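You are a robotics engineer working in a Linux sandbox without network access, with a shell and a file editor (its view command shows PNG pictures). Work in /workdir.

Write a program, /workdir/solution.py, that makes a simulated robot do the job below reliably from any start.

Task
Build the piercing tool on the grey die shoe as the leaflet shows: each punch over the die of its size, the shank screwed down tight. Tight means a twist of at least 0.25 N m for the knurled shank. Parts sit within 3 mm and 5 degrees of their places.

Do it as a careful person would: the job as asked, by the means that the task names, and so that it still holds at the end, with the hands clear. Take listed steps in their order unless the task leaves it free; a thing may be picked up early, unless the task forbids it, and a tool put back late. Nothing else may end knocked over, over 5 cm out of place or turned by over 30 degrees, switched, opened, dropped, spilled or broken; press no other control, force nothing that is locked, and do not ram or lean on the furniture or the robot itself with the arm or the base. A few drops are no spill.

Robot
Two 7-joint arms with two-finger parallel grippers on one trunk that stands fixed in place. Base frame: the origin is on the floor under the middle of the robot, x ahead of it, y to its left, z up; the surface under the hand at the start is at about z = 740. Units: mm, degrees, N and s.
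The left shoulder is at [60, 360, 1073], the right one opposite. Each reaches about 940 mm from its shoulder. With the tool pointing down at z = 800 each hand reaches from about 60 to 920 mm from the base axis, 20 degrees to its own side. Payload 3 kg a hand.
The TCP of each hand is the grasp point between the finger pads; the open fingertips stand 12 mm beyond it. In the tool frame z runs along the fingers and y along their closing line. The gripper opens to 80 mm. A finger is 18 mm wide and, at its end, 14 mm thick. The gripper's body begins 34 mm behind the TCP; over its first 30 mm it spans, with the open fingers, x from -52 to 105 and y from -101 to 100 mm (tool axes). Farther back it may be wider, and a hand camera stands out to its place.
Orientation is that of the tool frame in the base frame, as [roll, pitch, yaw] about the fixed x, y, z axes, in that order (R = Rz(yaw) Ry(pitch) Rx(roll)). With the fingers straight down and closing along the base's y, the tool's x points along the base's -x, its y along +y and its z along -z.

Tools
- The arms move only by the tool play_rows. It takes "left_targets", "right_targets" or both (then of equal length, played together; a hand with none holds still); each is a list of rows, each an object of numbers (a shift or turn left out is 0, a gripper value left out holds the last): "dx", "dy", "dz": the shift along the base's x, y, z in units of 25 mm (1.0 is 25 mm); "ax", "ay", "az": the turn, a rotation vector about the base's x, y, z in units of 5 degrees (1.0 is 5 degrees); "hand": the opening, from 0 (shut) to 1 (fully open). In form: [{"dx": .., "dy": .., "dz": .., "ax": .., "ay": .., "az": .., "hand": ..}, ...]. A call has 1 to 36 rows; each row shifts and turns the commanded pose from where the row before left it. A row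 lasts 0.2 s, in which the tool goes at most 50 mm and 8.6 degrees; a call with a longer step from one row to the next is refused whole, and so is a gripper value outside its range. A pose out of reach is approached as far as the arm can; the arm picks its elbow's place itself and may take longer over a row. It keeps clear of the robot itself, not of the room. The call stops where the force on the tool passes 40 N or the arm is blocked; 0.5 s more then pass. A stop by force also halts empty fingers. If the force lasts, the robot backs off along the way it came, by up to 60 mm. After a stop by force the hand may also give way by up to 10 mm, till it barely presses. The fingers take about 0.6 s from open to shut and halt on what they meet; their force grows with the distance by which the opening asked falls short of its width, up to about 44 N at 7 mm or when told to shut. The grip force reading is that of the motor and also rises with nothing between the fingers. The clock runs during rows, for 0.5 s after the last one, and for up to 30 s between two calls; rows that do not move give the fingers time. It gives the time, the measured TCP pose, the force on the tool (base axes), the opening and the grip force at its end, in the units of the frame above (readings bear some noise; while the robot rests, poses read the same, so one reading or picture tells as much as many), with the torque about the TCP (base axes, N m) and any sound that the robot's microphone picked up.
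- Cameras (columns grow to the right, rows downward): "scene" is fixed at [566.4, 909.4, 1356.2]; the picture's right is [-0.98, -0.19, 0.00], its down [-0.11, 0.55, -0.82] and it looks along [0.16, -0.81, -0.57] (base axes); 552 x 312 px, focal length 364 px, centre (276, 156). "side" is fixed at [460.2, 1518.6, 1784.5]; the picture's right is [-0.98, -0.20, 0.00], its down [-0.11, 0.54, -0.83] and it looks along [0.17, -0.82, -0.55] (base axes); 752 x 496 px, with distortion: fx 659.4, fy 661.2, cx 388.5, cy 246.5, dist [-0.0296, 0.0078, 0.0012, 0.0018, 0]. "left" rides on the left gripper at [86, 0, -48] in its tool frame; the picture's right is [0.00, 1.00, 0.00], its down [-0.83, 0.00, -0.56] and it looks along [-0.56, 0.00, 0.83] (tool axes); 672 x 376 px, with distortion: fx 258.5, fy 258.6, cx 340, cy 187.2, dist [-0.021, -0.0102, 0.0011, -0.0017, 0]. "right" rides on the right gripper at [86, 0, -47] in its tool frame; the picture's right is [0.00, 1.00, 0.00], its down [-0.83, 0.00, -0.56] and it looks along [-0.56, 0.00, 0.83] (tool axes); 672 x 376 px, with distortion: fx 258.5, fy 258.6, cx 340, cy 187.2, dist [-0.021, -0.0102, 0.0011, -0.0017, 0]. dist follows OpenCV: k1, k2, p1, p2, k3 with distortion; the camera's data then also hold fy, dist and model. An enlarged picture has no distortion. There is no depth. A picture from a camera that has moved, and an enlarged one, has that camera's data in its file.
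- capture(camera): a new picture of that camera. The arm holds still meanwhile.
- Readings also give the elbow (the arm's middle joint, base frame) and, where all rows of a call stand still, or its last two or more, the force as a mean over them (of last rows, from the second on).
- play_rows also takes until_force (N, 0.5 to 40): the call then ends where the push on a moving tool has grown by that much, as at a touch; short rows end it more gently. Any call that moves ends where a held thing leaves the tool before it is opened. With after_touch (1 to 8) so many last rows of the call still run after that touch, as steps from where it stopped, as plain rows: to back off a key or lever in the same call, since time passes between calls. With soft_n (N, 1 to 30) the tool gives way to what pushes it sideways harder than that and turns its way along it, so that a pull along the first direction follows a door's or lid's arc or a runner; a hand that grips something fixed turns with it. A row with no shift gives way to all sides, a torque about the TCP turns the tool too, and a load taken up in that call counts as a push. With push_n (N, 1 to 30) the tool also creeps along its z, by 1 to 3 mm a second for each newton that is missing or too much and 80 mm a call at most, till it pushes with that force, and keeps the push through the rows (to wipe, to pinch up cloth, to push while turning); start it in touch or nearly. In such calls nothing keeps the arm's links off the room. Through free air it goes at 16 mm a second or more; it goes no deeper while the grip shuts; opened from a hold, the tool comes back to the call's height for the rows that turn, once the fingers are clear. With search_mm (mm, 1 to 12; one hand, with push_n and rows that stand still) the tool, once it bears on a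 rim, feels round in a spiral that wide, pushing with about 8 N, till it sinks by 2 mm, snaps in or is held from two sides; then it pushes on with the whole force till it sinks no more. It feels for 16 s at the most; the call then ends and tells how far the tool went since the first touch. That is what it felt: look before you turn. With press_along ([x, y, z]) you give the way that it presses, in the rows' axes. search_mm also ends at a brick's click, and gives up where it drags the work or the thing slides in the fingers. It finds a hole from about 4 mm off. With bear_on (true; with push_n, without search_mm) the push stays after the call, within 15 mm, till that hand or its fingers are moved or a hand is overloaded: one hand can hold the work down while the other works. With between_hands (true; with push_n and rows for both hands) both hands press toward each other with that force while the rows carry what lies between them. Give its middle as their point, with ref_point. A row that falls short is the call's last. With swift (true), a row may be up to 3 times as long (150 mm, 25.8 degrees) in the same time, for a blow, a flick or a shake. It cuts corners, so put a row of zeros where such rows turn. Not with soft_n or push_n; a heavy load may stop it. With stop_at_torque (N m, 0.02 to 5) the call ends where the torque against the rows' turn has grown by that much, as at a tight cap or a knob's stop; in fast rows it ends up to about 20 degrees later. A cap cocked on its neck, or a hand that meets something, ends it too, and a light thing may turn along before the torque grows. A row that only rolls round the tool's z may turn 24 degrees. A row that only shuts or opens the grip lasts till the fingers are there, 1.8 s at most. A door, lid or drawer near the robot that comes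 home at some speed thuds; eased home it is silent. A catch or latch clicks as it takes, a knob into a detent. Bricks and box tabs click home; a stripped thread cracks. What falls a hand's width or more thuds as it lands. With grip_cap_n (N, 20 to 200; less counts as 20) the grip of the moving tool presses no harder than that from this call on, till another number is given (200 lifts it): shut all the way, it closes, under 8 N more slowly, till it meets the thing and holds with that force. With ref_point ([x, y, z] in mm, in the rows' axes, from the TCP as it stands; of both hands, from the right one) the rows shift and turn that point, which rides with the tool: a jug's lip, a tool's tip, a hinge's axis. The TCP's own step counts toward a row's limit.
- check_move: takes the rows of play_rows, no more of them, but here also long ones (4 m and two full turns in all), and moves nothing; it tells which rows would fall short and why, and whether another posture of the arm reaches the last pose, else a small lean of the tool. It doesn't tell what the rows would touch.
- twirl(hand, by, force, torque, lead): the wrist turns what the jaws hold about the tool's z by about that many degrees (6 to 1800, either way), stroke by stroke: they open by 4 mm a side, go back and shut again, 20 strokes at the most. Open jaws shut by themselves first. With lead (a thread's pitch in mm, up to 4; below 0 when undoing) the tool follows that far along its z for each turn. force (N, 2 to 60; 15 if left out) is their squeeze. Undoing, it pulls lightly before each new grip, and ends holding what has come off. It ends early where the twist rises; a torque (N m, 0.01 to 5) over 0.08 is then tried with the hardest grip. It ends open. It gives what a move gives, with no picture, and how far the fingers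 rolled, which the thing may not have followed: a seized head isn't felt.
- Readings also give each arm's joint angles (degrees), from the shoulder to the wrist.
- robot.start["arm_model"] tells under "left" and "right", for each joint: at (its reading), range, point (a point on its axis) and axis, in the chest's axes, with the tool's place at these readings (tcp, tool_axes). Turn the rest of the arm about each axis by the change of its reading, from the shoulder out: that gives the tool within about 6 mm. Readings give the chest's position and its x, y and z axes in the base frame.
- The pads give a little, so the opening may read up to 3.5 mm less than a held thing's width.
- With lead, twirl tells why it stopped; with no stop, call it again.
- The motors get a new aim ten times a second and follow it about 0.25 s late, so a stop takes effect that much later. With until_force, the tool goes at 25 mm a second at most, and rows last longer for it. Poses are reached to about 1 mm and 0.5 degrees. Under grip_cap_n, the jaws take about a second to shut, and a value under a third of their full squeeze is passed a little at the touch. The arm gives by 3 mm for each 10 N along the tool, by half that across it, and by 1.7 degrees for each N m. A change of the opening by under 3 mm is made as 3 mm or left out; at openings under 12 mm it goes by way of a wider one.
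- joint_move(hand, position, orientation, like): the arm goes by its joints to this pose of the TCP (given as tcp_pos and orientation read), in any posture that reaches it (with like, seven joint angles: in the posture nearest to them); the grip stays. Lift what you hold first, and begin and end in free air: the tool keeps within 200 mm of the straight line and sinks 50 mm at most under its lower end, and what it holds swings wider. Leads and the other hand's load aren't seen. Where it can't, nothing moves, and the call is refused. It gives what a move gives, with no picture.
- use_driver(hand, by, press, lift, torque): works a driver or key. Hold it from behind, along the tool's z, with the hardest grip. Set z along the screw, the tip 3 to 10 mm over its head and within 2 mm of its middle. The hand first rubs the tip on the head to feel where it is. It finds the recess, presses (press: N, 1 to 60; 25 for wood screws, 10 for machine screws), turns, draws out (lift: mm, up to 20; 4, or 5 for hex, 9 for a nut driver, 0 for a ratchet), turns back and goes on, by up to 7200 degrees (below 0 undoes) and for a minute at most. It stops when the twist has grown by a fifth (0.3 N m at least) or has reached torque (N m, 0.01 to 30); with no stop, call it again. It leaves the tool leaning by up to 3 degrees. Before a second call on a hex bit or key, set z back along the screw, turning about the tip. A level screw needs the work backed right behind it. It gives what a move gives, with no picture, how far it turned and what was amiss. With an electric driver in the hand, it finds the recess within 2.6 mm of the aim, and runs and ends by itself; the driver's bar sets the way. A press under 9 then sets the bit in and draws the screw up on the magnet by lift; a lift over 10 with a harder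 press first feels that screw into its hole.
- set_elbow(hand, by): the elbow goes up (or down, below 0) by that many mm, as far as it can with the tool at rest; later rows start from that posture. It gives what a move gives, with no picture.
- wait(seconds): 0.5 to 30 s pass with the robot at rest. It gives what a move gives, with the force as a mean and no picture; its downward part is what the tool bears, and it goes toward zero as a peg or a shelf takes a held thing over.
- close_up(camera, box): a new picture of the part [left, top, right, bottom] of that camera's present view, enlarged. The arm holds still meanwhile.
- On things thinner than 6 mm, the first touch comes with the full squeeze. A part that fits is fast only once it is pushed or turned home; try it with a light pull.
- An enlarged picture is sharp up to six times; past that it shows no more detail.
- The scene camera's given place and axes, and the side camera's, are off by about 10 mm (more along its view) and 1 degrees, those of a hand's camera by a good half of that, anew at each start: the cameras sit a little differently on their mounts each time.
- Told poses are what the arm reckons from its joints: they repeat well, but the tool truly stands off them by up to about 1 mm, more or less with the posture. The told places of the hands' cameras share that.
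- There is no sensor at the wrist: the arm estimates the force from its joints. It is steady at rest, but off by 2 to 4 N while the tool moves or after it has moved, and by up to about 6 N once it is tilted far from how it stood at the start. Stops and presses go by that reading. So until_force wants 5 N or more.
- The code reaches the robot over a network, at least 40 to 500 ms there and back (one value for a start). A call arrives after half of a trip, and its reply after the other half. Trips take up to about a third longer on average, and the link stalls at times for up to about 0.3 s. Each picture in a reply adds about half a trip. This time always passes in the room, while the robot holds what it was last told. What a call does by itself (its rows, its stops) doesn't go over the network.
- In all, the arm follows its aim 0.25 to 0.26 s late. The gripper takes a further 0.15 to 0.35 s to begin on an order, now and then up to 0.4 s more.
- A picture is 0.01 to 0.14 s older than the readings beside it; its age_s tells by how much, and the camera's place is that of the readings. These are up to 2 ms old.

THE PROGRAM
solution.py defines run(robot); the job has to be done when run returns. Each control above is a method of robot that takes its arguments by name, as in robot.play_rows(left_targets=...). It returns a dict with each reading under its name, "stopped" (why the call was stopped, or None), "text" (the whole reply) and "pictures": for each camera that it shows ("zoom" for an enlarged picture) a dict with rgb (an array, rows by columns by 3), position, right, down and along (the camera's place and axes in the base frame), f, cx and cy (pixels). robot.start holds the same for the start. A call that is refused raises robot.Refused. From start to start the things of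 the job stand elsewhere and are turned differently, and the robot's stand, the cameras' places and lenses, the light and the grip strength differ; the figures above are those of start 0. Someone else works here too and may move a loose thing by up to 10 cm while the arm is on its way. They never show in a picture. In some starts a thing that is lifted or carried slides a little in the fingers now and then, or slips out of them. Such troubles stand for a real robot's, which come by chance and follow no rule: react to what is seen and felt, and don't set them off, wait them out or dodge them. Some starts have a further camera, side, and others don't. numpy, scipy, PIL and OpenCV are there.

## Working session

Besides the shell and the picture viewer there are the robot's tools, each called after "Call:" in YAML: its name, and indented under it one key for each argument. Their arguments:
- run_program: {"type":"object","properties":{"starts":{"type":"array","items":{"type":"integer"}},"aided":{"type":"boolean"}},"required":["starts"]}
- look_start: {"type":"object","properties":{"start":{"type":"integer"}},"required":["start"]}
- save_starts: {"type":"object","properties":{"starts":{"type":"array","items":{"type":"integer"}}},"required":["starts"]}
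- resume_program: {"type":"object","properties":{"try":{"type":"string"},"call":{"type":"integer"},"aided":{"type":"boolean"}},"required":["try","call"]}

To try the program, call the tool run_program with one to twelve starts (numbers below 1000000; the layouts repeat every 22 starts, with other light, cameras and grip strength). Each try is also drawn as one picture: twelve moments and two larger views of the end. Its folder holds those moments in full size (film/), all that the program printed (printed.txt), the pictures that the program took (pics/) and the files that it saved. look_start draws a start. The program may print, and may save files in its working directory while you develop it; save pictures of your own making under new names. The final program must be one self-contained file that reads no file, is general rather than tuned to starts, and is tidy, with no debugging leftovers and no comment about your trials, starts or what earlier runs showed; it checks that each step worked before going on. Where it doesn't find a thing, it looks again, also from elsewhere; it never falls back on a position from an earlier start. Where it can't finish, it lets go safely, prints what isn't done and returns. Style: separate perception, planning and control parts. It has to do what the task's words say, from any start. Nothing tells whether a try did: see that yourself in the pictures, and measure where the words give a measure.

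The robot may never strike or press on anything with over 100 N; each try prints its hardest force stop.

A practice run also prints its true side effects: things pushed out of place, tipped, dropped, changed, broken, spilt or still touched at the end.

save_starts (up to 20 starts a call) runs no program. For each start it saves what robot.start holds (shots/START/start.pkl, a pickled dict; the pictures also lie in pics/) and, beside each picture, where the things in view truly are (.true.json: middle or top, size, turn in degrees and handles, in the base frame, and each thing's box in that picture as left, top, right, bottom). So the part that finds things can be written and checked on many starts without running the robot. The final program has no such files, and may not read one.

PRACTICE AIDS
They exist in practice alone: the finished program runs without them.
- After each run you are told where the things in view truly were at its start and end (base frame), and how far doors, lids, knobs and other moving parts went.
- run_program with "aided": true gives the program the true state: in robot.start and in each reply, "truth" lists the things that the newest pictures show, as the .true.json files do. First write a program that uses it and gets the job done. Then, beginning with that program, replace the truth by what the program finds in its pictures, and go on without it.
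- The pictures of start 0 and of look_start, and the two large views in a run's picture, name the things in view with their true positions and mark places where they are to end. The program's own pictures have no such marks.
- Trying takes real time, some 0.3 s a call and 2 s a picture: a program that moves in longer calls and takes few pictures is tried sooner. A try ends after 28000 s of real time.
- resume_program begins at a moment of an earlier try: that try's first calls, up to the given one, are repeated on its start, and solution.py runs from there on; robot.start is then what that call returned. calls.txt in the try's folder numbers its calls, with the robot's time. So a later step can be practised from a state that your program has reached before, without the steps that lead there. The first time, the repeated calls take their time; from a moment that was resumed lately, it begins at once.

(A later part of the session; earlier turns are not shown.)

```bash
cd /workdir && cat src/a_geometry.py src/b_parts.py
```

```text
"""Builds the piercing tool on the die shoe, step by step as its leaflet shows.

Units are mm, degrees, N and s. Poses are 4 x 4 matrices in the base frame. A part's own frame
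has its origin in the middle of its foot and z up; the x of a plate points to its large hole.
"""
import functools
import itertools
import math
from dataclasses import dataclass

import cv2
import numpy as np
from scipy.optimize import least_squares
from scipy.spatial.transform import Rotation

# ----------------------------------------------------------------------------------------------
# Geometry
# ----------------------------------------------------------------------------------------------

UP = np.array([0.0, 0.0, 1.0])
TABLE_HEIGHT = 740.0


def unit(v):
    v = np.asarray(v, float)
    return v / np.maximum(np.linalg.norm(v, axis=-1, keepdims=True), 1e-12)


def turn(vector):
    """The rotation matrix of a rotation vector in degrees."""
    return cv2.Rodrigues(np.radians(np.asarray(vector, float)))[0]


def turn_vector(matrix):
    return Rotation.from_matrix(matrix).as_rotvec(degrees=True)


def frame(position=(0, 0, 0), rotation=None):
    pose = np.eye(4)
    pose[:3, 3] = position
    if rotation is not None:
        pose[:3, :3] = rotation
    return pose


def upright(position, yaw=0.0):
    return frame(position, turn([0, 0, yaw]))


def inverse(pose):
    return frame(-pose[:3, :3].T @ pose[:3, 3], pose[:3, :3].T)


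def apply(pose, points):
    return np.asarray(points, float) @ pose[:3, :3].T + pose[:3, 3]


def shifted(pose, by):
    return frame(by) @ pose


def raised(pose, by):
    return shifted(pose, UP * by)


def yaw_of(pose):
    return math.degrees(math.atan2(pose[1, 0], pose[0, 0]))


def bearing_of(pose):
    """The direction in which the pose's z leans."""
    return math.degrees(math.atan2(pose[1, 2], pose[0, 2]))


def spun(pose, angle):
    return pose @ upright([0, 0, 0], angle)


def nudged(pose, change, pivot):
    """The pose shifted by change[:3] and turned by change[3:] about the pivot (base axes)."""
    rotation = turn(change[3:])
    return frame(pivot + change[:3] - rotation @ pivot, rotation) @ pose


def angle_between(a, b):
    return math.degrees(math.acos(np.clip(unit(a) @ unit(b), -1, 1)))


def lean_of(pose):
    return angle_between(pose[:3, 2], UP)


def stands(pose):
    return lean_of(pose) < 10


def gap_between(a, b):
    """The shift and the turn from one pose to another."""
    cosine = (np.trace(a[:3, :3].T @ b[:3, :3]) - 1) / 2
    return float(np.linalg.norm(a[:3, 3] - b[:3, 3])), math.degrees(math.acos(np.clip(cosine, -1, 1)))


def wrap(angle):
    return (angle + 180) % 360 - 180


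@dataclass
class Box:
    low: tuple
    high: tuple

    def blocks(self, points, eye):
        """Which of the sight lines from the points to the eye pass through the solid."""
        ray = eye - points
        ray = np.where(np.abs(ray) < 1e-9, 1e-9, ray)
        a, b = (self.low - points) / ray, (self.high - points) / ray
        return np.maximum(np.minimum(a, b).max(1), 0) < np.minimum(np.maximum(a, b).min(1), 1)

    def distance(self, points):
        out = np.maximum(self.low - points, points - self.high)
        return np.linalg.norm(np.maximum(out, 0), axis=-1) + np.minimum(out.max(-1), 0)

    def skin(self, spacing):
        axes = [np.linspace(a, b, math.ceil((b - a) / spacing) + 1) for a, b in zip(self.low, self.high)]
        points = np.stack(np.meshgrid(*axes), -1).reshape(-1, 3)
        return points[self.distance(points) > -1e-6]


@dataclass
class Cylinder:
    radius: float
    low: float
    high: float

    def blocks(self, points, eye):
        ray = eye - points
        rise = np.where(np.abs(ray[:, 2]) < 1e-9, 1e-9, ray[:, 2])
        t0, t1 = (self.low - points[:, 2]) / rise, (self.high - points[:, 2]) / rise
        a = (ray[:, :2] ** 2).sum(1) + 1e-9
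        b = (ray[:, :2] * points[:, :2]).sum(1)
        gap = b * b - a * ((points[:, :2] ** 2).sum(1) - self.radius ** 2)
        root = np.sqrt(np.maximum(gap, 0))
        enter = np.maximum(np.maximum(np.minimum(t0, t1), (-b - root) / a), 0)
        leave = np.minimum(np.minimum(np.maximum(t0, t1), (-b + root) / a), 1)
        return (gap > 0) & (enter < leave)

    def distance(self, points):
        out = np.stack([np.hypot(points[..., 0], points[..., 1]) - self.radius,
                        np.maximum(self.low - points[..., 2], points[..., 2] - self.high)], -1)
        return np.linalg.norm(np.maximum(out, 0), axis=-1) + np.minimum(out.max(-1), 0)


def ring(radius, z, x=0.0, spacing=1.5):
    """Points and tangents of a level circle, as rows of six numbers."""
    a = np.linspace(0, 2 * np.pi, max(20, int(2 * np.pi * radius / spacing)), endpoint=False)
    c, s, o = np.cos(a), np.sin(a), np.zeros_like(a)
    return np.stack([x + radius * c, radius * s, o + z, -s, c, o], 1)


def line(start, end, spacing=1.5):
    start, end = np.asarray(start, float), np.asarray(end, float)
    count = max(1, int(np.linalg.norm(end - start) / spacing))
    t = ((np.arange(count) + 0.5) / count)[:, None]
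    return np.hstack([start + t * (end - start), np.tile(unit(end - start), (count, 1))])


def rounded_rectangle(length, width, corner, z, spacing=3.0):
    a, b = length / 2 - corner, width / 2 - corner
    arcs = ring(corner, z, spacing=spacing)
    arcs[:, :2] += np.sign(arcs[:, :2] + 1e-9) * [a, b]
    sides = [line([-s * a, -s * width / 2, z], [s * a, -s * width / 2, z], spacing) for s in (1, -1)]
    ends = [line([s * length / 2, -s * b, z], [s * length / 2, s * b, z], spacing) for s in (1, -1)]
    return np.vstack([arcs] + sides + ends)


class Turned:
    """A part made on a lathe: its outer profile of (radius, height) pairs, and its bore."""

    round = True

    def __init__(self, profile, bore=0.0):
        self.profile, self.bore = np.array(profile, float), bore
        self.radius, self.height = self.profile.max(0)
        steps = list(zip(self.profile[:-1], self.profile[1:]))
        self.flanks = [(a, b) for a, b in steps if b[1] - a[1] > 1.6]
        self.solids = [Cylinder(max(a[0], b[0]), a[1], b[1]) for a, b in steps if b[1] > a[1]]
        self.core = [Cylinder(min(a[0], b[0]) - 0.15, a[1] + 0.05, b[1] - 0.05)
                     for a, b in steps if b[1] > a[1]]
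        rings = [ring(r, z) for r, z in self.profile]
        self.rims = np.vstack(rings + [ring(bore, z) for z in (0, self.height) if bore])
        self.hull = np.vstack(rings)[:, :3]

    def on_face(self, x, y, inset=0.0):
        """Which of these points of the upper face's plane lie on the face."""
        radius = np.hypot(x, y)
        return (radius < self.profile[-1, 0] - inset) & (radius >= (self.bore + inset if self.bore else 0))

    def edges(self, eye):
        """The edges that can be seen from this point of the part's frame."""
        bearing, away = math.atan2(eye[1], eye[0]), math.hypot(eye[0], eye[1])
        found = [self.rims]
        for (r0, z0), (r1, z1) in self.flanks:
            facing = (r0 + (r1 - r0) / (z1 - z0) * (eye[2] - z0)) / max(away, 1e-6)
            for side in (-1, 1) if abs(facing) < 1 else ():
                a = bearing + side * math.acos(facing)
                c, s = math.cos(a), math.sin(a)
                found.append(line([r0 * c, r0 * s, z0], [r1 * c, r1 * s, z1]))
        return unhidden(np.vstack(found), eye, self.core)


class Slab:
    """A plate with round corners and a row of chamfered holes, each (x, radius, chamfer)."""

    round = False

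    def __init__(self, length, width, height, corner, holes, rings=()):
        self.length, self.width, self.height, self.holes = length, width, height, holes
        self.radius = math.hypot(length, width) / 2
        self.solids = [Box((-length / 2, -width / 2, 0), (length / 2, width / 2, height))]
        self.core = [Box((0.6 - length / 2, 0.6 - width / 2, 0.4),
                         (length / 2 - 0.6, width / 2 - 0.6, height - 1.5))]
        face = [rounded_rectangle(length - 0.6, width - 0.6, corner, height - 0.3)]
        face += [ring(r + chamfer, height, x) for x, r, chamfer in holes]
        face += [ring(r, height, x) for x, r in rings]
        self.face = np.vstack(face)
        self.foot = rounded_rectangle(length, width, corner, 0.3, spacing=6.0)
        self.throats = np.vstack([np.zeros((0, 6))] + [ring(r, height - c, x) for x, r, c in holes if c])
        self.hull = np.vstack([self.foot[:, :3], self.foot[:, :3] + UP * height])

    def on_face(self, x, y, inset=0.0):
        on = (np.abs(x) < self.length / 2 - inset) & (np.abs(y) < self.width / 2 - inset)
        for middle, radius, chamfer in self.holes:
            on &= np.hypot(x - middle, y) > radius + chamfer + inset
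        return on

    def edges(self, eye):
        sight = unit(eye - self.throats[:, :3])
        inward = np.cross(UP, self.throats[:, 3:])
        lit = (sight * (inward + UP)).sum(1) > 0.6
        outward = np.cross(self.foot[:, 3:], UP)
        near = (unit(eye - self.foot[:, :3]) * outward).sum(1) > 0.15
        return np.vstack([self.face, self.throats[lit], self.foot[near]])


def middle_of(shape, pose):
    return apply(pose, [0, 0, shape.height / 2])


def span_of(shape, pose):
    """The heights of the shape's lowest and highest points."""
    heights = apply(pose, shape.hull)[:, 2]
    return heights.min(), heights.max()


def laid(shape, place, bearing, lean):
    """The pose of a shape that rests on a place with its axis leaning toward the bearing."""
    pose = frame(rotation=turn([0, 0, bearing]) @ turn([0, lean, 0])) @ frame([0, 0, -shape.height / 2])
    return shifted(pose, place - UP * span_of(shape, pose)[0])


def end_for_end(shape, pose):
    return pose @ frame([0, 0, shape.height], turn([180, 0, 0]))


def unhidden(edges, eye, solids):
    keep = np.ones(len(edges), bool)
    for solid in solids:
        keep &= ~solid.blocks(edges[:, :3], eye)
    return edges[keep]


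@dataclass
class Body:
    """Solids at a pose: something that hides the view or must not be run into."""
    solids: list
    pose: np.ndarray

    def blocks(self, points, eye):
        back = inverse(self.pose)
        points, eye = apply(back, points), apply(back, eye)
        return np.any([solid.blocks(points, eye) for solid in self.solids], 0)

    def distance(self, points):
        points = apply(inverse(self.pose), points)
        return np.min([solid.distance(points) for solid in self.solids], 0)


# ----------------------------------------------------------------------------------------------
# The parts, the leaflet's steps and what is known of the bench
# ----------------------------------------------------------------------------------------------

@dataclass
class Tint:
    """A colour as the logarithms of red/green, blue/green and green, less those of the wood."""
    mean: tuple
    tolerance: tuple

    def likeness(self, tones):
        return np.exp(-0.5 * (((tones - self.mean) / self.tolerance) ** 4).sum(-1))


WOOD = Tint((0.0, 0.0, -0.25), (0.11, 0.19, 0.9))
STEEL = Tint((-0.19, 0.36, 0.2), (0.16, 0.18, 0.7))
DARK_GREY = Tint((-0.23, 0.42, -0.35), (0.16, 0.2, 0.4))
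LIGHT_GREY = Tint((-0.16, 0.27, 0.25), (0.12, 0.13, 0.35))
BLACK = Tint((-0.19, 0.37, -1.1), (0.2, 0.22, 0.6))
YELLOW = Tint((-0.01, -0.45, 0.1), (0.16, 0.25, 0.7))
GOLD = Tint((0.1, -0.7, -0.1), (0.25, 0.5, 0.9))
RED = Tint((0.8, 0.25, -0.88), (0.4, 0.3, 0.7))
BLUE = Tint((-0.55, 0.9, -0.35), (0.42, 0.35, 0.7))


@dataclass(eq=False)
class Kind:
    name: str
    shape: object
    tint: Tint              # of the shape's upper face
    width: float = 0.0      # between the jaws
    grip: float = 0.0       # height of the TCP over the part's foot
    stand: float = 0.0      # height of its foot over the table, where it is kept
    force: float = 12.0     # the hardest push that it needs
    sure: float = 0.33      # the least share of its outline that has to show as edges
    rests: tuple = ()       # the leans at which it can lie on the table
    grips: tuple = ()       # heights and widths at which it can be held when it lies, best first
    reversible: bool = False

    @property
    def squat(self):
        """Whether it rocks upright by itself when it is set down askew."""
        return self.shape.height < 2.5 * self.shape.radius and not self.stand


SHOE = Kind("die shoe", Slab(150, 76, 26, 8, [(-50, 8.25, 0.9), (-15, 9.25, 0.9), (15, 11.25, 0.9),
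                                              (50, 8.25, 0.9)]), DARK_GREY, sure=0.42)
RACK = Kind("rack", Slab(210, 40, 24, 4, [], rings=[(-98, 3.2), (98, 3.2)]), LIGHT_GREY, sure=0.5)
SMALL_BUTTON = Kind("small die button", Turned([(8, 0), (9, 1), (9, 15.2), (8.35, 16)], bore=4.3), STEEL,
                    width=18, grip=20, force=30, rests=(90,), grips=((12, 18),), reversible=True)
LARGE_BUTTON = Kind("large die button", Turned([(10, 0), (11, 1), (11, 15.2), (10.35, 16)], bore=6.3), STEEL,
                    width=22, grip=20, force=30, rests=(90,), grips=((12, 22),), reversible=True)
PILLAR = Kind("guide pillar", Turned([(6.3, 0), (8, 3.3), (8, 88.8), (6.3, 92)]), STEEL,
              width=16, grip=80, stand=4, rests=(90,), grips=((78, 16), (62, 16), (46, 16)), reversible=True)
STRIPPER = Kind("stripper plate",
                Slab(136, 44, 14, 7, [(-50, 8.6, 1), (-15, 4.6, 1), (15, 6.6, 1), (50, 8.6, 1)]),
                YELLOW, width=44, grip=17)
SPRING = Kind("die spring", Turned([(14.2, 0), (14.2, 32)], bore=8.8), BLUE,
              width=28.5, grip=28, rests=(90,), grips=((20, 28.5),), reversible=True)
TOP_PLATE = Kind("top plate",
                 Slab(136, 52, 16, 7, [(-50, 8.3, 1), (-15, 4.3, 0.8), (0, 5.3, 0.8), (15, 6.3, 0.8),
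                                       (50, 8.3, 1)], rings=[(-50, 11.5), (50, 11.5)]),
                 RED, width=52, grip=16)
SMALL_PUNCH = Kind("small punch", Turned([(4, 0), (4, 57), (6.5, 57), (6.5, 65.4), (5.9, 66)]), BLACK,
                   width=13, grip=67, stand=4, rests=(87.5,), grips=((63.5, 13), (38, 8), (22, 8), (9, 8)))
LARGE_PUNCH = Kind("large punch", Turned([(6, 0), (6, 57), (8.5, 57), (8.5, 65.4), (7.9, 66)]), GOLD,
                   width=17, grip=67, stand=4, rests=(87.5,), grips=((63.5, 17), (38, 12), (22, 12), (9, 12)))
SHANK = Kind("shank", Turned([(5, 0), (5, 16.5), (23.8, 16.5), (23.8, 26), (12.5, 26), (12.5, 49), (11, 52)]),
             STEEL, width=25, grip=44, stand=6, rests=(41.3, 116.2, 180),
             grips=((44, 25), (48, 25), (21.5, 47.6)))

SHOE_LUGS = Box((-97, -17, 0), (97, 17, 17))
SHANK_HOLDER = Box((-39, -21, 0), (39, 21, 22.5))
RACK_SLOTS = (-75, -25, 25, 75)
THREAD_PITCH, THREAD_TRAVEL, TIGHT = 1.5, 6.0, 0.25
KNURL_WIDTH, KNURL_GRIP = 47.6, 26.0


@dataclass(eq=False)
class Step:
    """Where a part goes: along the shoe, and the height of its foot over the shoe's foot."""
    kind: Kind
    along: float
    entry: float            # where it meets its hole or its pillars
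    rest: float             # where it ends
    guide: Kind = None      # the plate whose hole it goes into
    pressed: bool = False   # whether it goes the last of the way under the shut fingertips
    screw: float = 0.0      # by how much it is screwed in before the fingers let go


LEAFLET = [
    Step(LARGE_BUTTON, 15, entry=26, rest=10, guide=SHOE, pressed=True),
    Step(SMALL_BUTTON, -15, entry=26, rest=10, guide=SHOE, pressed=True),
    Step(PILLAR, -50, entry=26, rest=6, guide=SHOE),
    Step(PILLAR, 50, entry=26, rest=6, guide=SHOE),
    Step(STRIPPER, 0, entry=98, rest=26),
    Step(SPRING, 50, entry=98, rest=40),
    Step(SPRING, -50, entry=98, rest=40),
    Step(TOP_PLATE, 0, entry=98, rest=72),
    Step(LARGE_PUNCH, 15, entry=88, rest=31, guide=TOP_PLATE, pressed=True),
    Step(SMALL_PUNCH, -15, entry=88, rest=31, guide=TOP_PLATE, pressed=True),
    Step(SHANK, 0, entry=88, rest=87, guide=TOP_PLATE, screw=80),
]


@dataclass(eq=False)
class Thing:
    kind: Kind
    pose: np.ndarray = None     # None while nobody knows where it is
    former: np.ndarray = None   # where it was before that
    trace: np.ndarray = None    # the point from which it went missing
    fitted: bool = False

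    @property
    def body(self):
        return Body(self.kind.shape.solids, self.pose)

    def leave(self):
        self.former, self.trace, self.pose = self.pose, self.pose[:3, 3], None


@dataclass
class Berth:
    """A place to put a part."""
    pose: np.ndarray
    depth: float = 0.0      # how far over that pose the part meets its hole or its pillars
    guide: Thing = None     # the plate whose hole it goes into
    pressed: bool = False
    screw: float = 0.0

    @property
    def mouth(self):
        return apply(self.pose, [0, 0, self.depth])


class Bench:
    """Where everything was last seen."""

    def __init__(self):
        self.shoe, self.rack = Thing(SHOE), Thing(RACK)
        self.parts = [Thing(step.kind) for step in LEAFLET]
        self.holder = None

    @property
    def level(self):
        return TABLE_HEIGHT if self.shoe.pose is None else self.shoe.pose[2, 3]

    def known(self, but=None):
        things = [self.shoe, self.rack] + self.parts
        return [thing for thing in things if thing.pose is not None and thing is not but]

    def unseen(self):
        return [thing for thing in [self.rack] + self.parts if thing.pose is None and thing.former is None]

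    def screens(self, but=None):
        """What may hide a thing from a camera."""
        return [Body(thing.kind.shape.core, thing.pose) for thing in self.known(but)]

    def obstacles(self, but=None):
        """What a hand has to keep clear of."""
        bodies = [thing.body for thing in self.known(but)]
        if self.shoe.pose is not None:
            bodies.append(Body([SHOE_LUGS], self.shoe.pose))
        if self.holder is not None:
            bodies.append(Body([SHANK_HOLDER], upright(self.holder, yaw_of(self.shoe.pose))))
        return bodies

    def skyline(self):
        """The height over which nothing stands."""
        return max([span_of(thing.kind.shape, thing.pose)[1] for thing in self.known()] + [self.level + 100])

    def bears(self, shape, pose):
        """Whether a shape at this pose would rest on the table or on some thing, and not in it."""
        points = apply(pose, shape.hull)
        axis = apply(pose, line([0, 0, 0], UP * shape.height)[:, :3])
        girth = min(solid.radius for solid in shape.solids) if shape.round else 0
        gaps = [points[:, 2].min() - self.level]
        gaps += [min(body.distance(points).min(), body.distance(axis).min() - girth) for body in self.obstacles()]
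        inside = any(body.distance(middle_of(shape, pose)) < 0 for body in self.obstacles())
        return gaps[0] > -6 and min(gaps) < 6 and not inside

    def in_hole(self, pose):
        """Whether a part at this pose is held upright in a hole or on a pillar."""
        return stands(pose) and pose[2, 3] > self.level + 2

    def berth(self, step):
        guide = next((thing for thing in self.known() if thing.kind is step.guide), None)
        pose = self.shoe.pose @ frame([step.along, 0, step.rest])
        return Berth(pose, step.entry - step.rest, guide, step.pressed, step.screw)

    def home(self, thing):
        """The berth in which a loose part stands or lies now."""
        if not self.in_hole(thing.pose) or not thing.kind.stand:
            return Berth(thing.pose)
        if thing.kind is SHANK:
            return Berth(thing.pose, SHANK_HOLDER.high[2] - SHANK.stand)
        return Berth(thing.pose, RACK.shape.height - thing.kind.stand, self.rack)

    def forget_loose_parts(self):
        self.rack.pose = self.holder = None
        for thing in self.parts:
            if not thing.fitted:
                thing.pose = None
```

```bash
cd /workdir && cat src/c_vision.py src/d_finding.py
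```

```text
# ----------------------------------------------------------------------------------------------
# Perception: fitting shapes to the edges in a picture
# ----------------------------------------------------------------------------------------------

class View:
    """A picture and the pose of its camera, corrected by what is known of the camera's mount."""

    def __init__(self, picture, mount=np.eye(4), wood=None):
        self.rgb = np.ascontiguousarray(picture["rgb"])
        axes = np.stack([picture["right"], picture["down"], picture["along"]], 1)
        u, _, vt = np.linalg.svd(axes)
        self.told = frame(picture["position"], u @ vt)
        self.pose = self.told @ mount
        self.focal = np.array([picture["f"], picture.get("fy", picture["f"])], float)
        self.centre = np.array([picture["cx"], picture["cy"]], float) - 0.5
        self.dist = picture.get("dist")
        self.size = np.array(self.rgb.shape[1::-1])
        self.wood, self.tool, self.screens = wood, None, []
        self._slopes, self._heeded = {}, 1.0

    @property
    def eye(self):
        return self.pose[:3, 3]

    def project(self, points, pose=None):
        local = apply(inverse(self.pose if pose is None else pose), points)
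        xy = local[..., :2] / np.maximum(local[..., 2:], 1.0)
        if self.dist is not None:
            k1, k2, p1, p2, k3 = self.dist
            x, y = np.clip(xy[..., 0], -1.7, 1.7), np.clip(xy[..., 1], -1.1, 1.1)
            r2 = x * x + y * y
            gain = 1 + r2 * (k1 + r2 * (k2 + r2 * k3))
            xy = np.stack([x * gain + 2 * p1 * x * y + p2 * (r2 + 2 * x * x),
                           y * gain + p1 * (r2 + 2 * y * y) + 2 * p2 * x * y], -1)
        return xy * self.focal + self.centre

    def scale(self, points):
        """Pixels to the millimetre at these points."""
        return self.focal[0] / np.maximum(apply(inverse(self.pose), points)[..., 2], 1.0)

    def inside(self, pixels, margin=2):
        return ((pixels >= margin) & (pixels <= self.size - 1 - margin)).all(-1)

    def sees(self, points, others=()):
        seen = self.inside(self.project(points))
        for body in itertools.chain(self.screens, others):
            seen &= ~body.blocks(points, self.eye)
        return seen

    def overlook(self, bodies):
        """Makes the view blind to all edges on and within the outlines of these bodies and the fingers."""
        pixels = np.stack(np.meshgrid(*(np.arange(2, side, 4) for side in self.size)), -1)
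        rays = np.dstack([(pixels - self.centre) / self.focal, np.ones(pixels.shape[:2])])
        ends = apply(self.pose, 700 * rays.reshape(-1, 3))
        free = self.sees(ends, bodies).reshape(pixels.shape[:2]).astype(np.float32)
        self._heeded = cv2.resize(cv2.erode(free, np.ones((3, 3))), tuple(self.size))[..., None]
        self._slopes, self.screens = {}, []
        return self

    def colours(self, points):
        return sample(self.rgb, self.project(points)).astype(np.float32)

    def slopes(self, blur):
        """The structure tensor (xx, xy, yy) of the colours, in units of the picture's grain."""
        if blur not in self._slopes:
            tone = cv2.GaussianBlur(np.sqrt(self.rgb.astype(np.float32) + 8), (0, 0), blur)
            dx, dy = (cv2.Scharr(tone, -1, a, 1 - a, scale=1 / 32) for a in (1, 0))
            tensor = np.dstack([(dx * dx).sum(2), (dx * dy).sum(2), (dy * dy).sum(2)])
            grain = np.median(tensor[..., 0] + tensor[..., 2]) + (0.02 / blur) ** 2
            self._slopes[blur] = (tensor * self._heeded / grain).astype(np.float32)
        return self._slopes[blur]

    def edge_strength(self, pixels, normals, blur):
        """How steeply the colour changes across a line through each pixel, and not along it."""
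        xx, xy, yy = np.moveaxis(sample(self.slopes(blur), pixels), -1, 0)
        nx, ny = normals[..., 0], normals[..., 1]
        across = xx * nx * nx + 2 * xy * nx * ny + yy * ny * ny
        steep = np.sqrt(np.maximum(across, 0)) - 1.5 * np.sqrt(np.maximum(xx + yy - across, 0))
        return np.maximum(steep, 0) * self.inside(pixels)


def sample(image, pixels):
    flat = np.asarray(pixels, np.float32).reshape(-1, 2)
    count = len(flat)
    padded = np.zeros((-(-max(count, 1) // 1024) * 1024, 2), np.float32)
    padded[:count] = flat
    values = cv2.remap(image, padded.reshape(-1, 1024, 2), None, cv2.INTER_LINEAR,
                       borderMode=cv2.BORDER_REPLICATE)
    return values.reshape(len(padded), -1)[:count].reshape(np.shape(pixels)[:-1] + image.shape[2:])


def credit(strength):
    """How much an edge of this strength counts, from 0 to 1."""
    return strength ** 2 / (strength ** 2 + 9.0)


def traced(view, pose, edges):
    """The pixels of edge points, their normals in the picture and the shares of their length that show."""
    points = apply(pose, edges[:, :3])
    pixels = view.project(points)
    steps = (view.project(apply(pose, edges[:, :3] + 0.1 * edges[:, 3:])) - pixels) / 0.1
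    return pixels, unit(steps[:, ::-1] * [1, -1]), np.linalg.norm(steps, axis=1) / view.scale(points)


def outline(view, shape, pose, others=()):
    """The shape's edge points in sight (in its own frame), and their normals in the picture.

    Of edges that are seen nearly end on, only a few points are kept.
    """
    edges = shape.edges(apply(inverse(pose), view.eye))
    edges = edges[view.sees(apply(pose, edges[:, :3]), others)]
    _, normals, lengths = traced(view, pose, edges)
    kept = np.diff(np.cumsum(np.minimum(2.2 * lengths, 1)) // 1, prepend=0) > 0
    return edges[kept, :3], normals[kept]


@dataclass
class Match:
    pose: np.ndarray
    score: float
    count: int = 0
    spread: np.ndarray = None


def outline_scores(view, shape, pose, shifts, step, others):
    """For each shift of the pose, how strong the edges under the shape's outline are."""
    points, normals = outline(view, shape, pose, others)
    if len(points) < 15:
        return np.zeros(len(shifts))
    some = np.linspace(0, len(points) - 1, min(len(points), 160)).astype(int)
    pixels = view.project(apply(pose, points[some])[None] + shifts[:, None])
    blur = float(np.clip(round(0.5 * step * view.scale(middle_of(shape, pose))), 1, 4))
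    strength = view.edge_strength(pixels, normals[some][None], blur)
    return (strength / (strength + 8)).mean(1)


def sweep(views, shape, poses, shifts, others=(), keep=3):
    """The best of all these poses under all these shifts, judged by the edges under the outline."""
    step = np.sort(np.linalg.norm(shifts - shifts[0], axis=1))[1]
    found = []
    for pose in poses:
        scores = np.mean([outline_scores(view, shape, pose, shifts, step, others) for view in views], 0)
        for _ in range(keep):
            best = scores.argmax()
            found.append(Match(shifted(pose, shifts[best]), float(scores[best])))
            scores[np.linalg.norm(shifts - shifts[best], axis=1) < 2.5 * step] = -1
    return sorted(found, key=lambda match: -match.score)[:keep]


def grid(*axes):
    """All shifts along the given (direction, reach, step) axes."""
    shifts = np.zeros((1, 3))
    for direction, reach, step in axes:
        count = int(round(reach / step))
        along = np.arange(-count, count + 1)[:, None] * step * np.asarray(direction, float)
        shifts = (shifts[:, None] + along[None]).reshape(-1, 3)
    return shifts


def level_grid(reach, step):
    return grid(((1, 0, 0), reach, step), ((0, 1, 0), reach, step))


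def edge_candidates(view, pixels, normals, reach):
    """Offsets and credits of the edges that cross each normal within the reach."""
    t = np.arange(-math.ceil(reach) - 1, math.ceil(reach) + 1.1, 0.5)
    strength = view.edge_strength(pixels[:, None] + t[:, None] * normals[:, None], normals[:, None], 1.0)
    before, here, after = strength[:, :-2], strength[:, 1:-1], strength[:, 2:]
    peak = (here > before) & (here >= after)
    offsets = t[1:-1] + 0.25 * (before - after) / np.minimum(before - 2 * here + after, -1e-6) * peak
    return offsets, credit(here) * peak * (0.5 + 0.5 * here / (here.max(1, keepdims=True) + 1e-6))


def refine(views, shape, start, doubt, others=(), prior=None, reach=1.5):
    """Pulls the shape's outline onto the edges in the views.

    doubt is the 6 x 6 covariance of the prior pose's shift and turn about the shape's middle.
    """
    prior = start if prior is None else prior
    middle = np.array([0, 0, shape.height / 2])
    stiffness = np.linalg.inv(doubt)
    pose, score, count, normal_matrix = start, 0.0, 0, stiffness
    for widths in ((0.6, 0.45, 0.35, 0.25), (0.3, 0.2, 0.12), (0.0, 0.0, 0.0)):
        pivot, rows = apply(pose, middle), []
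        for view in views:
            points, normals = outline(view, shape, pose, others)
            pixels = view.project(apply(pose, points))
            slope = np.stack([((view.project(apply(nudged(pose, 0.01 * axis, pivot), points)) - pixels)
                               * normals).sum(1) / 0.01 for axis in np.eye(6)], 1)
            span = max(reach * view.scale(pivot), 2.5)
            rows.append((slope, span) + edge_candidates(view, pixels, normals, span))
        count = sum(len(row[0]) for row in rows)
        if count < 15:
            return Match(start, 0.0, count, doubt)
        strayed = np.r_[pivot - apply(prior, middle), turn_vector(pose[:3, :3] @ prior[:3, :3].T)]
        change = np.zeros(6)
        for width in np.repeat(widths, 2):
            normal_matrix, pull, score = stiffness.copy(), -stiffness @ strayed, 0.0
            for slope, span, offsets, credits in rows:
                sigma = max(width * span, 0.9)
                miss = offsets - (slope @ change)[:, None]
                weights = credits * np.exp(-0.5 * (miss / sigma) ** 2)
                total = weights.sum(1)
                aim = (weights * offsets).sum(1) / (total + 1e-9)
                trust = total / (total + 0.25) / (4 * sigma ** 2)
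                normal_matrix += slope.T @ (slope * trust[:, None])
                pull += slope.T @ (aim * trust)
                score += weights.max(1).sum() / count
            change = np.linalg.solve(normal_matrix, pull)
        pose = nudged(pose, change, pivot)
    return Match(pose, float(score), count, np.linalg.inv(normal_matrix))


def evidence(view, shape, pose):
    """The length of the shape's outline that shows as edges, as a share of a usual view's outline.

    An edge that has no counterpart on the other side counts for little.
    """
    pixels, normals, lengths = traced(view, pose, shape.edges(apply(inverse(pose), view.eye)))
    offsets, credits = edge_candidates(view, pixels, normals, 2.5)
    shown = (credits * np.exp(-0.5 * offsets ** 2)).max(1) * lengths
    sides = np.sign(((pixels - view.project(middle_of(shape, pose))) * normals).sum(1))
    usual = 0.75 * len(shape.edges(np.array([200.0, 0, 200])))
    return (shown.sum() - 0.7 * np.linalg.norm(shown * sides @ normals)) / usual


def doubt_of(shift, spin, axes=np.eye(3), lever=(0, 0, 0)):
    """A covariance from the doubts in shift (mm) and turn (degrees) along the given axes.

    lever leads from the point that it turns about to the shape's middle.
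    """
    both = np.kron(np.eye(2), axes)
    both[:3, 3:] = np.radians(np.cross(axes.T, lever)).T
    return both @ np.diag(np.r_[shift, spin].astype(float) ** 2) @ both.T


def best_of(matches):
    return max(matches, key=lambda match: match.score)


def locate(view, shape, poses, shifts, doubt, others=(), keep=3):
    """The best match of the shape near the given poses."""
    matches = [refine([view], shape, rough.pose, doubt, others)
               for rough in sweep([view], shape, poses, shifts, others, keep)]
    return best_of(matches + [Match(poses[0], 0.0, 0, doubt)])


# ----------------------------------------------------------------------------------------------
# Perception: finding the things on the bench
# ----------------------------------------------------------------------------------------------

WORK_AREA = ((480, 1020), (-520, 640))
CELL = 1.5
SIGHT = 300


def tones(rgb):
    logs = np.log(np.asarray(rgb, np.float32) + 6)
    return np.stack([logs[..., 0] - logs[..., 1], logs[..., 2] - logs[..., 1], logs[..., 1]], -1)


def wood_tone(view):
    """The tone of the table, which stands in for a white balance."""
    found = tones(cv2.blur(view.rgb, (5, 5))).reshape(-1, 3)
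    woody = (found[:, 0] > 0.03) & (found[:, 0] < 0.45) & (found[:, 1] < -0.18) & (found[:, 1] > -0.6)
    return np.median(found[woody] if woody.sum() > 1000 else found, axis=0)


def spot(view, kind, foot_height, count=4):
    """Rough poses at which the view shows a face of the kind's colour and outline, best first."""
    shape = kind.shape
    xs, ys = (np.arange(low, high, CELL) for low, high in WORK_AREA)
    cells = np.stack(np.broadcast_arrays(xs[:, None], ys[None], foot_height + shape.height), -1)
    alike = kind.tint.likeness(tones(view.colours(cells)) - view.wood) * view.inside(view.project(cells))
    half = math.ceil((shape.radius + 6) / CELL)
    x, y = np.mgrid[-half:half + 1, -half:half + 1] * CELL
    yaws = [0] if shape.round else np.arange(0, 180, 5)
    scores = []
    for yaw in yaws:
        c, s = math.cos(math.radians(yaw)), math.sin(math.radians(yaw))
        face = shape.on_face(c * x + s * y, c * y - s * x)
        around = shape.on_face(c * x + s * y, c * y - s * x, inset=-6) & ~face
        kernel = face / face.sum() - 0.7 * around / around.sum()
        scores.append(cv2.filter2D(alike.astype(np.float32), -1, kernel.astype(np.float32)))
    best, best_yaw, found = np.max(scores, 0), np.argmax(scores, 0), []
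    while len(found) < count and best.max() > 0.15:
        i, j = np.unravel_index(best.argmax(), best.shape)
        found.append(upright([xs[i], ys[j], foot_height], yaws[best_yaw[i, j]]))
        best[np.hypot(xs[:, None] - xs[i], ys[None] - ys[j]) < shape.radius + 6] = 0
    return found


def face_likeness(view, kind, pose, others=()):
    """How much of the face that is in sight has the kind's colour."""
    shape = kind.shape
    x, y = np.mgrid[-1:1:41j, -1:1:41j] * shape.radius
    on = shape.on_face(x, y, inset=0.8)
    points = apply(pose, np.stack([x[on], y[on], np.full(on.sum(), shape.height)], 1))
    points = points[view.sees(points, others)]
    if len(points) < 0.2 * on.sum():
        return 0.0
    return float(kind.tint.likeness(tones(view.colours(points)) - view.wood).mean())


def fit_resting(view, kind, rough, reach, others=(), lift=0.6):
    """Fits the kind within the reach of a rough pose and lift of its height, leaning as that does."""
    shape, middle = kind.shape, middle_of(kind.shape, rough)
    doubt = doubt_of([reach, reach, lift], [0.15 + lift / 6] * 2 + [3])
    spins = np.linspace(-1, 1, 2 * math.ceil(reach / 4) + 1) * min(reach / 2, 6)
    poses = [nudged(rough, np.r_[unit(view.eye - middle) * depth, UP * spin], middle)
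             for spin in ([0] if shape.round and stands(rough) else spins)
< truncated lines 312-339 >
...r line."""
    shape, across, pose = kind.shape, view.tool[:3, 1], view.tool @ held
    axes = np.stack([np.cross(across, UP), across, UP], 1)
    lever = apply(pose, [0, 0, shape.height / 2]) - view.tool[:3, 3]
    doubt = doubt_of([0.3, 0.5, 2.5], [0.4, 1, 0.3], axes, lever)
    matches = {drop: refine([view], shape, raised(pose, -drop), doubt, prior=pose) for drop in (0, 2.5, 5, 7.5)}
    match = matches[max(matches, key=lambda drop: matches[drop].score - 0.01 * drop)]
    if match.score > kind.sure:
        return match
    poses = [view.tool @ frame(rotation=turn([0, swing, 0])) @ held for swing in range(-20, 21, 4)]
    shifts = grid((axes[:, 0], 6, 1.0), (UP, 12, 1.0))
    return locate(view, shape, poses, shifts, doubt_of([1, 0.5, 3], [0.5, 4, 0.5], axes, lever), keep=4)


def grounded(view, pose, like, point):
    """The pose, leaning like another and slid along the sight line till their points are level."""
    seen, height = apply(pose, point), apply(like, point)[2]
    seen = view.eye + (seen - view.eye) * (height - view.eye[2]) / (seen[2] - view.eye[2])
    spin = turn_vector(pose[:3, :3] @ like[:3, :3].T)[2]
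    return frame(seen, turn(UP * spin) @ like[:3, :3]) @ frame(-np.asarray(point, float))


@dataclass
class Sighting:
    side: str
    told: np.ndarray        # the camera's pose as the arm tells it
    seen: np.ndarray        # the shoe's pose in the camera's frame
    weight: np.ndarray      # whitens an error of that pose


def sighting_of(side, view, match):
    spread = match.spread + doubt_of([0.35] * 3, [0.12] * 3)
    return Sighting(side, view.told, inverse(view.pose) @ match.pose, np.linalg.cholesky(np.linalg.inv(spread)).T)


def calibrate(sightings):
    """The shoe's pose and the true mounts of the hand cameras that best explain the sightings."""
    middle = [0, 0, SHOE.shape.height / 2]

    def unpack(x):
        mounts = {side: frame(x[i:i + 3], turn(x[i + 3:i + 6])) for side, i in (("left", 4), ("right", 10))}
        return upright(x[:3], x[3]), mounts

    def errors(x):
        shoe, mounts = unpack(x)
        found = [[(x[2] - TABLE_HEIGHT) / 0.4], x[4:] / np.tile([4, 4, 7, 0.6, 0.6, 0.6], 2)]
        for sighting in sightings:
            seen = sighting.told @ mounts[sighting.side] @ sighting.seen
            spin = turn_vector(seen[:3, :3] @ shoe[:3, :3].T)
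            found.append(sighting.weight @ np.r_[apply(seen, middle) - apply(shoe, middle), spin])
        return np.concatenate(found)

    first = sightings[0].told @ sightings[0].seen
    start = np.r_[first[:2, 3], TABLE_HEIGHT, yaw_of(first), np.zeros(12)]
    return unpack(least_squares(errors, start, loss="soft_l1", f_scale=2.0).x)


class Eye:
    """The camera on one hand."""

    def __init__(self, robot, arm):
        self.robot, self.arm, self.side = robot, arm, arm.side
        self.lens = View(robot.start["pictures"][self.side])
        self.on_tool = inverse(arm.pose) @ self.lens.told
        self.mount = np.eye(4)
        self.wood = wood_tone(self.lens)
        self.tool = arm.pose    # at the last picture, which tells it more exactly than the arm does

    def view_of(self, picture):
        view = View(picture, self.mount, self.wood)
        view.tool = self.tool = view.told @ inverse(self.on_tool)
        view.screens = [Body(finger_solids(self.arm.width, padding=1.5), view.tool)]
        return view

    def wide(self):
        return self.view_of(self.robot.capture(camera=self.side)["pictures"][self.side])

    def close(self, shape, pose, margin):
        """A picture of the shape at this pose and of the margin round it, at up to 4 px a mm."""
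        camera = self.arm.pose @ self.on_tool @ self.mount
        pixels = self.lens.project(apply(pose, shape.hull), camera)
        scale = self.lens.focal[0] / max(apply(inverse(camera), pose[:3, 3])[2], 30)
        extent = np.ptp(pixels, axis=0) + 2 * margin * scale
        size = self.lens.size * min(1.0, max(*(extent / self.lens.size), scale / 4, 1 / 6))
        corner = np.clip((pixels.min(0) + pixels.max(0) - size) / 2, 0, self.lens.size - size)
        box = [float(np.floor(edge)) for edge in (*corner, *(corner + size))]
        return self.view_of(self.robot.close_up(camera=self.side, box=box)["pictures"]["zoom"])

    def viewpoint(self, point, rotation, distance):
        """The tool's pose at which the camera looks at the point from that distance."""
        return frame(point - rotation @ apply(self.on_tool, [0, 0, distance]), rotation)


def look_for(eye, bench, thing, view, strictness):
    """The pose of a thing that the view shows standing on the table, or None."""
    kind, others = thing.kind, bench.screens(but=thing)
    height = bench.level + kind.stand
    for rough in spot(view, kind, height):
        if abs(rough[1, 3] - view.eye[1]) > SIGHT:
            continue
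        if any(other.body.distance(apply(rough, [0, 0, kind.shape.height - 2])) < 3 for other in bench.known(but=thing)):
            continue
        close = eye.close(kind.shape, rough, 25)
        match = recognise(close, kind, rough, 14, others)
        if match.score > strictness * kind.sure:
            return grounded(close, match.pose, rough, [0, 0, kind.shape.height])
    return None


def look_again(eye, thing, reach, others):
    """The exact pose of a thing that rests within the reach of where it was seen, or None."""
    kind = thing.kind
    view = eye.close(kind.shape, thing.pose, reach + 6)
    match = fit_either_way(view, kind, thing.pose, reach, others)
    point = [0, 0, kind.shape.height * (1 if stands(thing.pose) else 0.5)]
    pose = grounded(view, match.pose, thing.pose, point)
    return pose if match.score > kind.sure and gap_between(pose, thing.pose)[1] < 7 else None


def offset_of_mouth(eye, berth, hold, bench):
    """How far the hole of a berth is seen beside the place where it was thought to be."""
    guide = berth.guide
    view = eye.close(guide.kind.shape, guide.pose, 6)
    match = find_guide(view, guide, bench.screens(but=guide) + [Body(hold.kind.shape.solids, view.tool @ hold.pose)])
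    if match.score < guide.kind.sure:
        return np.zeros(3)
    hole = apply(inverse(guide.pose), berth.mouth)
    return apply(grounded(view, match.pose, guide.pose, hole), hole) - berth.mouth


def look_in_rack(eye, bench, view):
    """Notes which of the pillars and punches stands in each slot of the rack."""
    for along in RACK_SLOTS:
        slot = bench.rack.pose @ frame([along, 0, PILLAR.stand])
        wanted = {thing.kind: thing for thing in bench.unseen() if thing.kind.stand == PILLAR.stand}
        taken = any(np.linalg.norm(thing.pose[:3, 3] - slot[:3, 3]) < 10 for thing in bench.known())
        if taken or not wanted or not view.sees(apply(slot, PILLAR.shape.hull)).all():
            continue
        close = eye.close(PILLAR.shape, slot, 10)
        matches = {kind: fit_resting(close, kind, slot, 3, bench.screens()) for kind in wanted}
        kind = max(matches, key=lambda kind: matches[kind].score)
        if matches[kind].score > 1.2 * kind.sure:
            wanted[kind].pose = grounded(close, matches[kind].pose, slot, [0, 0, kind.shape.height])


def look_round(eye, bench, strictness):
    """Notes every thing not yet seen that can be made out from where the camera stands."""
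    view = eye.wide()
    for thing in sorted(bench.unseen(), key=lambda thing: -thing.kind.shape.radius):
        if thing.kind.stand != PILLAR.stand:
            thing.pose = look_for(eye, bench, thing, view, strictness)
        if thing.kind is SHANK and thing.pose is not None:
            bench.holder = thing.pose[:3, 3] - UP * SHANK.stand
    if bench.rack.pose is not None:
        look_in_rack(eye, bench, view)


# ----------------------------------------------------------------------------------------------
# Perception: finding a part that has been moved or has fallen
# ----------------------------------------------------------------------------------------------

RESTING, LOOSE = doubt_of([4, 4, 1], [2, 2, 8]), doubt_of([5, 5, 6], [15, 15, 15])
FAR_SIDE = 850


@dataclass
class Lead:
    """A close picture that may show a lost part, and the likeliest matches in it."""
    view: View
    matches: list

    @property
    def score(self):
        return self.matches[0].score if self.matches else 0.0


def find_in_hole(views, kind, pose, others):
    """Fits a part that is in the hole of this pose, but maybe not all the way down; None if it is not."""
    shifts = grid(((1, 0, 0), 3, 1.5), ((0, 1, 0), 3, 1.5), (UP, 36, 1.5)) + 33 * UP
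    doubt = doubt_of([1.5, 1.5, 3], [1.5, 1.5, 1.5])
    match = best_of([refine(views, kind.shape, rough.pose, doubt, others)
                     for rough in sweep(views, kind.shape, [pose], shifts, others, keep=5)])
    scores = [refine([view], kind.shape, match.pose, doubt, others).score for view in views]
    return match.pose if min(scores) > 0.8 * kind.sure and np.mean(scores) > kind.sure else None


def oddities(view, bench, cell=3.0):
    """Places on the table at which the view shows something small that is not yet accounted for.

    On the far side, what hangs on to something large is a corner of the leaflet.
    """
    xs, ys = (np.arange(low, high, cell) for low, high in WORK_AREA)
    cells = np.stack(np.broadcast_arrays(xs[:, None], ys[None], bench.level + 8), -1)
    points = cells.reshape(-1, 3)
    odd = (WOOD.likeness(tones(view.colours(points)) - view.wood) < 0.6) | ~view.sees(points)
    hidden = ~view.sees(points, bench.obstacles())
    odd, hidden = (mask.reshape(cells.shape[:2]).astype(np.uint8) for mask in (odd, hidden))
    large = cv2.morphologyEx(odd, cv2.MORPH_OPEN, np.ones((27, 27)))
    large[-1] = 1
    small = (odd > large | cv2.dilate(hidden, np.ones((5, 5)))).astype(np.uint8)
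    count, labels, boxes, middles = cv2.connectedComponentsWithStats(cv2.dilate(small, np.ones((3, 3))))
    corners = labels[(large > 0) & (cells[..., 0] > FAR_SIDE)]
    return [np.array([xs[0], ys[0], bench.level]) + np.r_[middles[label, ::-1] * cell, 0]
            for label in range(1, count) if label not in corners and small[labels == label].sum() * cell ** 2 > 70]


def ways_to_lie(kind, place):
    """Poses in which a round part may have come to rest on a place, lean by lean."""
    bearings = np.arange(0, 360, 2.5 + 250 / kind.shape.height)
    return [[laid(kind.shape, place, bearing, lean) for bearing in (bearings if lean % 180 else [0])
             if not kind.reversible or bearing < 180] for lean in (0, *kind.rests)]


def ways_to_stick(kind, pose):
    """Poses in which a part may be stuck askew in the mouth of its stand."""
    mouth = apply(pose, [0, 0, RACK.shape.height - kind.stand])
    return [[nudged(raised(pose, lift), np.r_[0, 0, 0, turn(UP * bearing) @ [lean, 0, 0]], mouth)
             for lean in (5, 11, 17, 23) for bearing in range(0, 360, 300 // lean)] for lift in (4, 12)]


def hiding_places(view, bench, thing):
    """Where a lost part may be: for each place, groups of poses and how far they may be off."""
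    kind = thing.kind

    def away(place):
        return min(np.linalg.norm(place[:2] - point[:2]) for point in (thing.trace, thing.former[:3, 3]))

    if kind.shape.round:
        found = [(ways_to_lie(kind, place), 30) for place in sorted(oddities(view, bench), key=away)[:5]]
    else:
        found = [([[spun(rough, spin) for spin in (-5, 0, 5)]], 20) for rough in spot(view, kind, bench.level, 2)]
    if kind.stand and bench.in_hole(thing.former):
        found.append((ways_to_stick(kind, thing.former), 4))
    return found + [([[thing.former]], 20)]


def judged(views, shape, poses, bench):
    """Matches for those of the poses at which the shape could rest, best first."""
    matches = [Match(pose, np.mean([evidence(view, shape, pose) ** 0.5 for view in views]) ** 2)
               for pose in poses if bench.bears(shape, pose)]
    return sorted(matches, key=lambda match: -match.score)


def lead_in(view, kind, groups, reach, bench):
    """Fits the kind within the reach of each group of poses."""
    shape, views = kind.shape, [view.overlook(bench.obstacles())]
    poses = [refine(views, shape, rough.pose, RESTING, reach=2.5).pose
             for poses in groups for rough in sweep(views, shape, poses, level_grid(reach, 2), keep=5)]
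    return Lead(view, judged(views, shape, poses, bench)[:4])


def leads_to(eye, bench, thing):
    """What may be the lost part, as far as can be told from where the camera stands; best first."""
    kind, view = thing.kind, eye.wide()
    leads = [lead_in(eye.close(kind.shape, groups[0][0], reach + 20), kind, groups, reach, bench)
             for groups, reach in hiding_places(view, bench, thing)
             if view.sees(middle_of(kind.shape, groups[0][0])[None])[0]]
    return sorted(leads, key=lambda lead: -lead.score)


def follow_lead(view, kind, lead, bench):
    """The best match of the kind both in the lead's picture and in a view from another side.

    A part that is propped up lies nearer along the first sight line than it seemed to.
    """
    shape, views, poses = kind.shape, [lead.view, view.overlook(bench.obstacles())], []
    for match in lead.matches:
        middle = middle_of(shape, match.pose)
        ray = unit(lead.view.eye - middle)
        hinge = unit(np.cross(ray, match.pose[:3, 2]))
        propped = [nudged(match.pose, np.r_[ray * depth, hinge * swing], middle)
                   for depth in range(-8, 33, 4) for swing in range(-35, 36, 7)]
        slides = grid((match.pose[:3, 2], shape.height / 8, 2), (hinge, 2, 2))
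        for group, shifts in (([match.pose], level_grid(10, 1)), (propped, slides)):
            for rough in sweep(views, shape, group, shifts, keep=2):
                pose = refine(views, shape, rough.pose, LOOSE, reach=2.5).pose
                ways = [pose] if shape.round else [pose, spun(pose, 180)]
                poses += [refine(views, shape, way, LOOSE).pose for way in ways]
    return best_of(judged(views, shape, poses, bench) + [Match(lead.matches[0].pose, 0.0)])


def come_to_rest(kind, pose, level):
    """The pose, put right where it is close to one in which the kind rests on the table or in its stand."""
    shape = kind.shape
    if kind.reversible and lean_of(pose) > 100:
        pose = end_for_end(shape, pose)
    middle, lean, height = middle_of(shape, pose), lean_of(pose), span_of(shape, pose)[0] - level
    if shape.round:
        pose = frame(pose[:3, 3], laid(shape, middle, bearing_of(pose), lean)[:3, :3])
    rest = min((0, *kind.rests), key=lambda rest: abs(rest - lean))
    floor = min((0, kind.stand * (rest == 0)), key=lambda floor: abs(floor - height))
    if abs(rest - lean) > 3 + 150 / max(shape.height, shape.radius) or abs(floor - height) > 6:
        return pose
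    pose = nudged(pose, np.r_[0, 0, 0, unit(np.cross(UP, pose[:3, 2])) * (rest - lean)], middle)
    return raised(pose, level + floor - span_of(shape, pose)[0])
```

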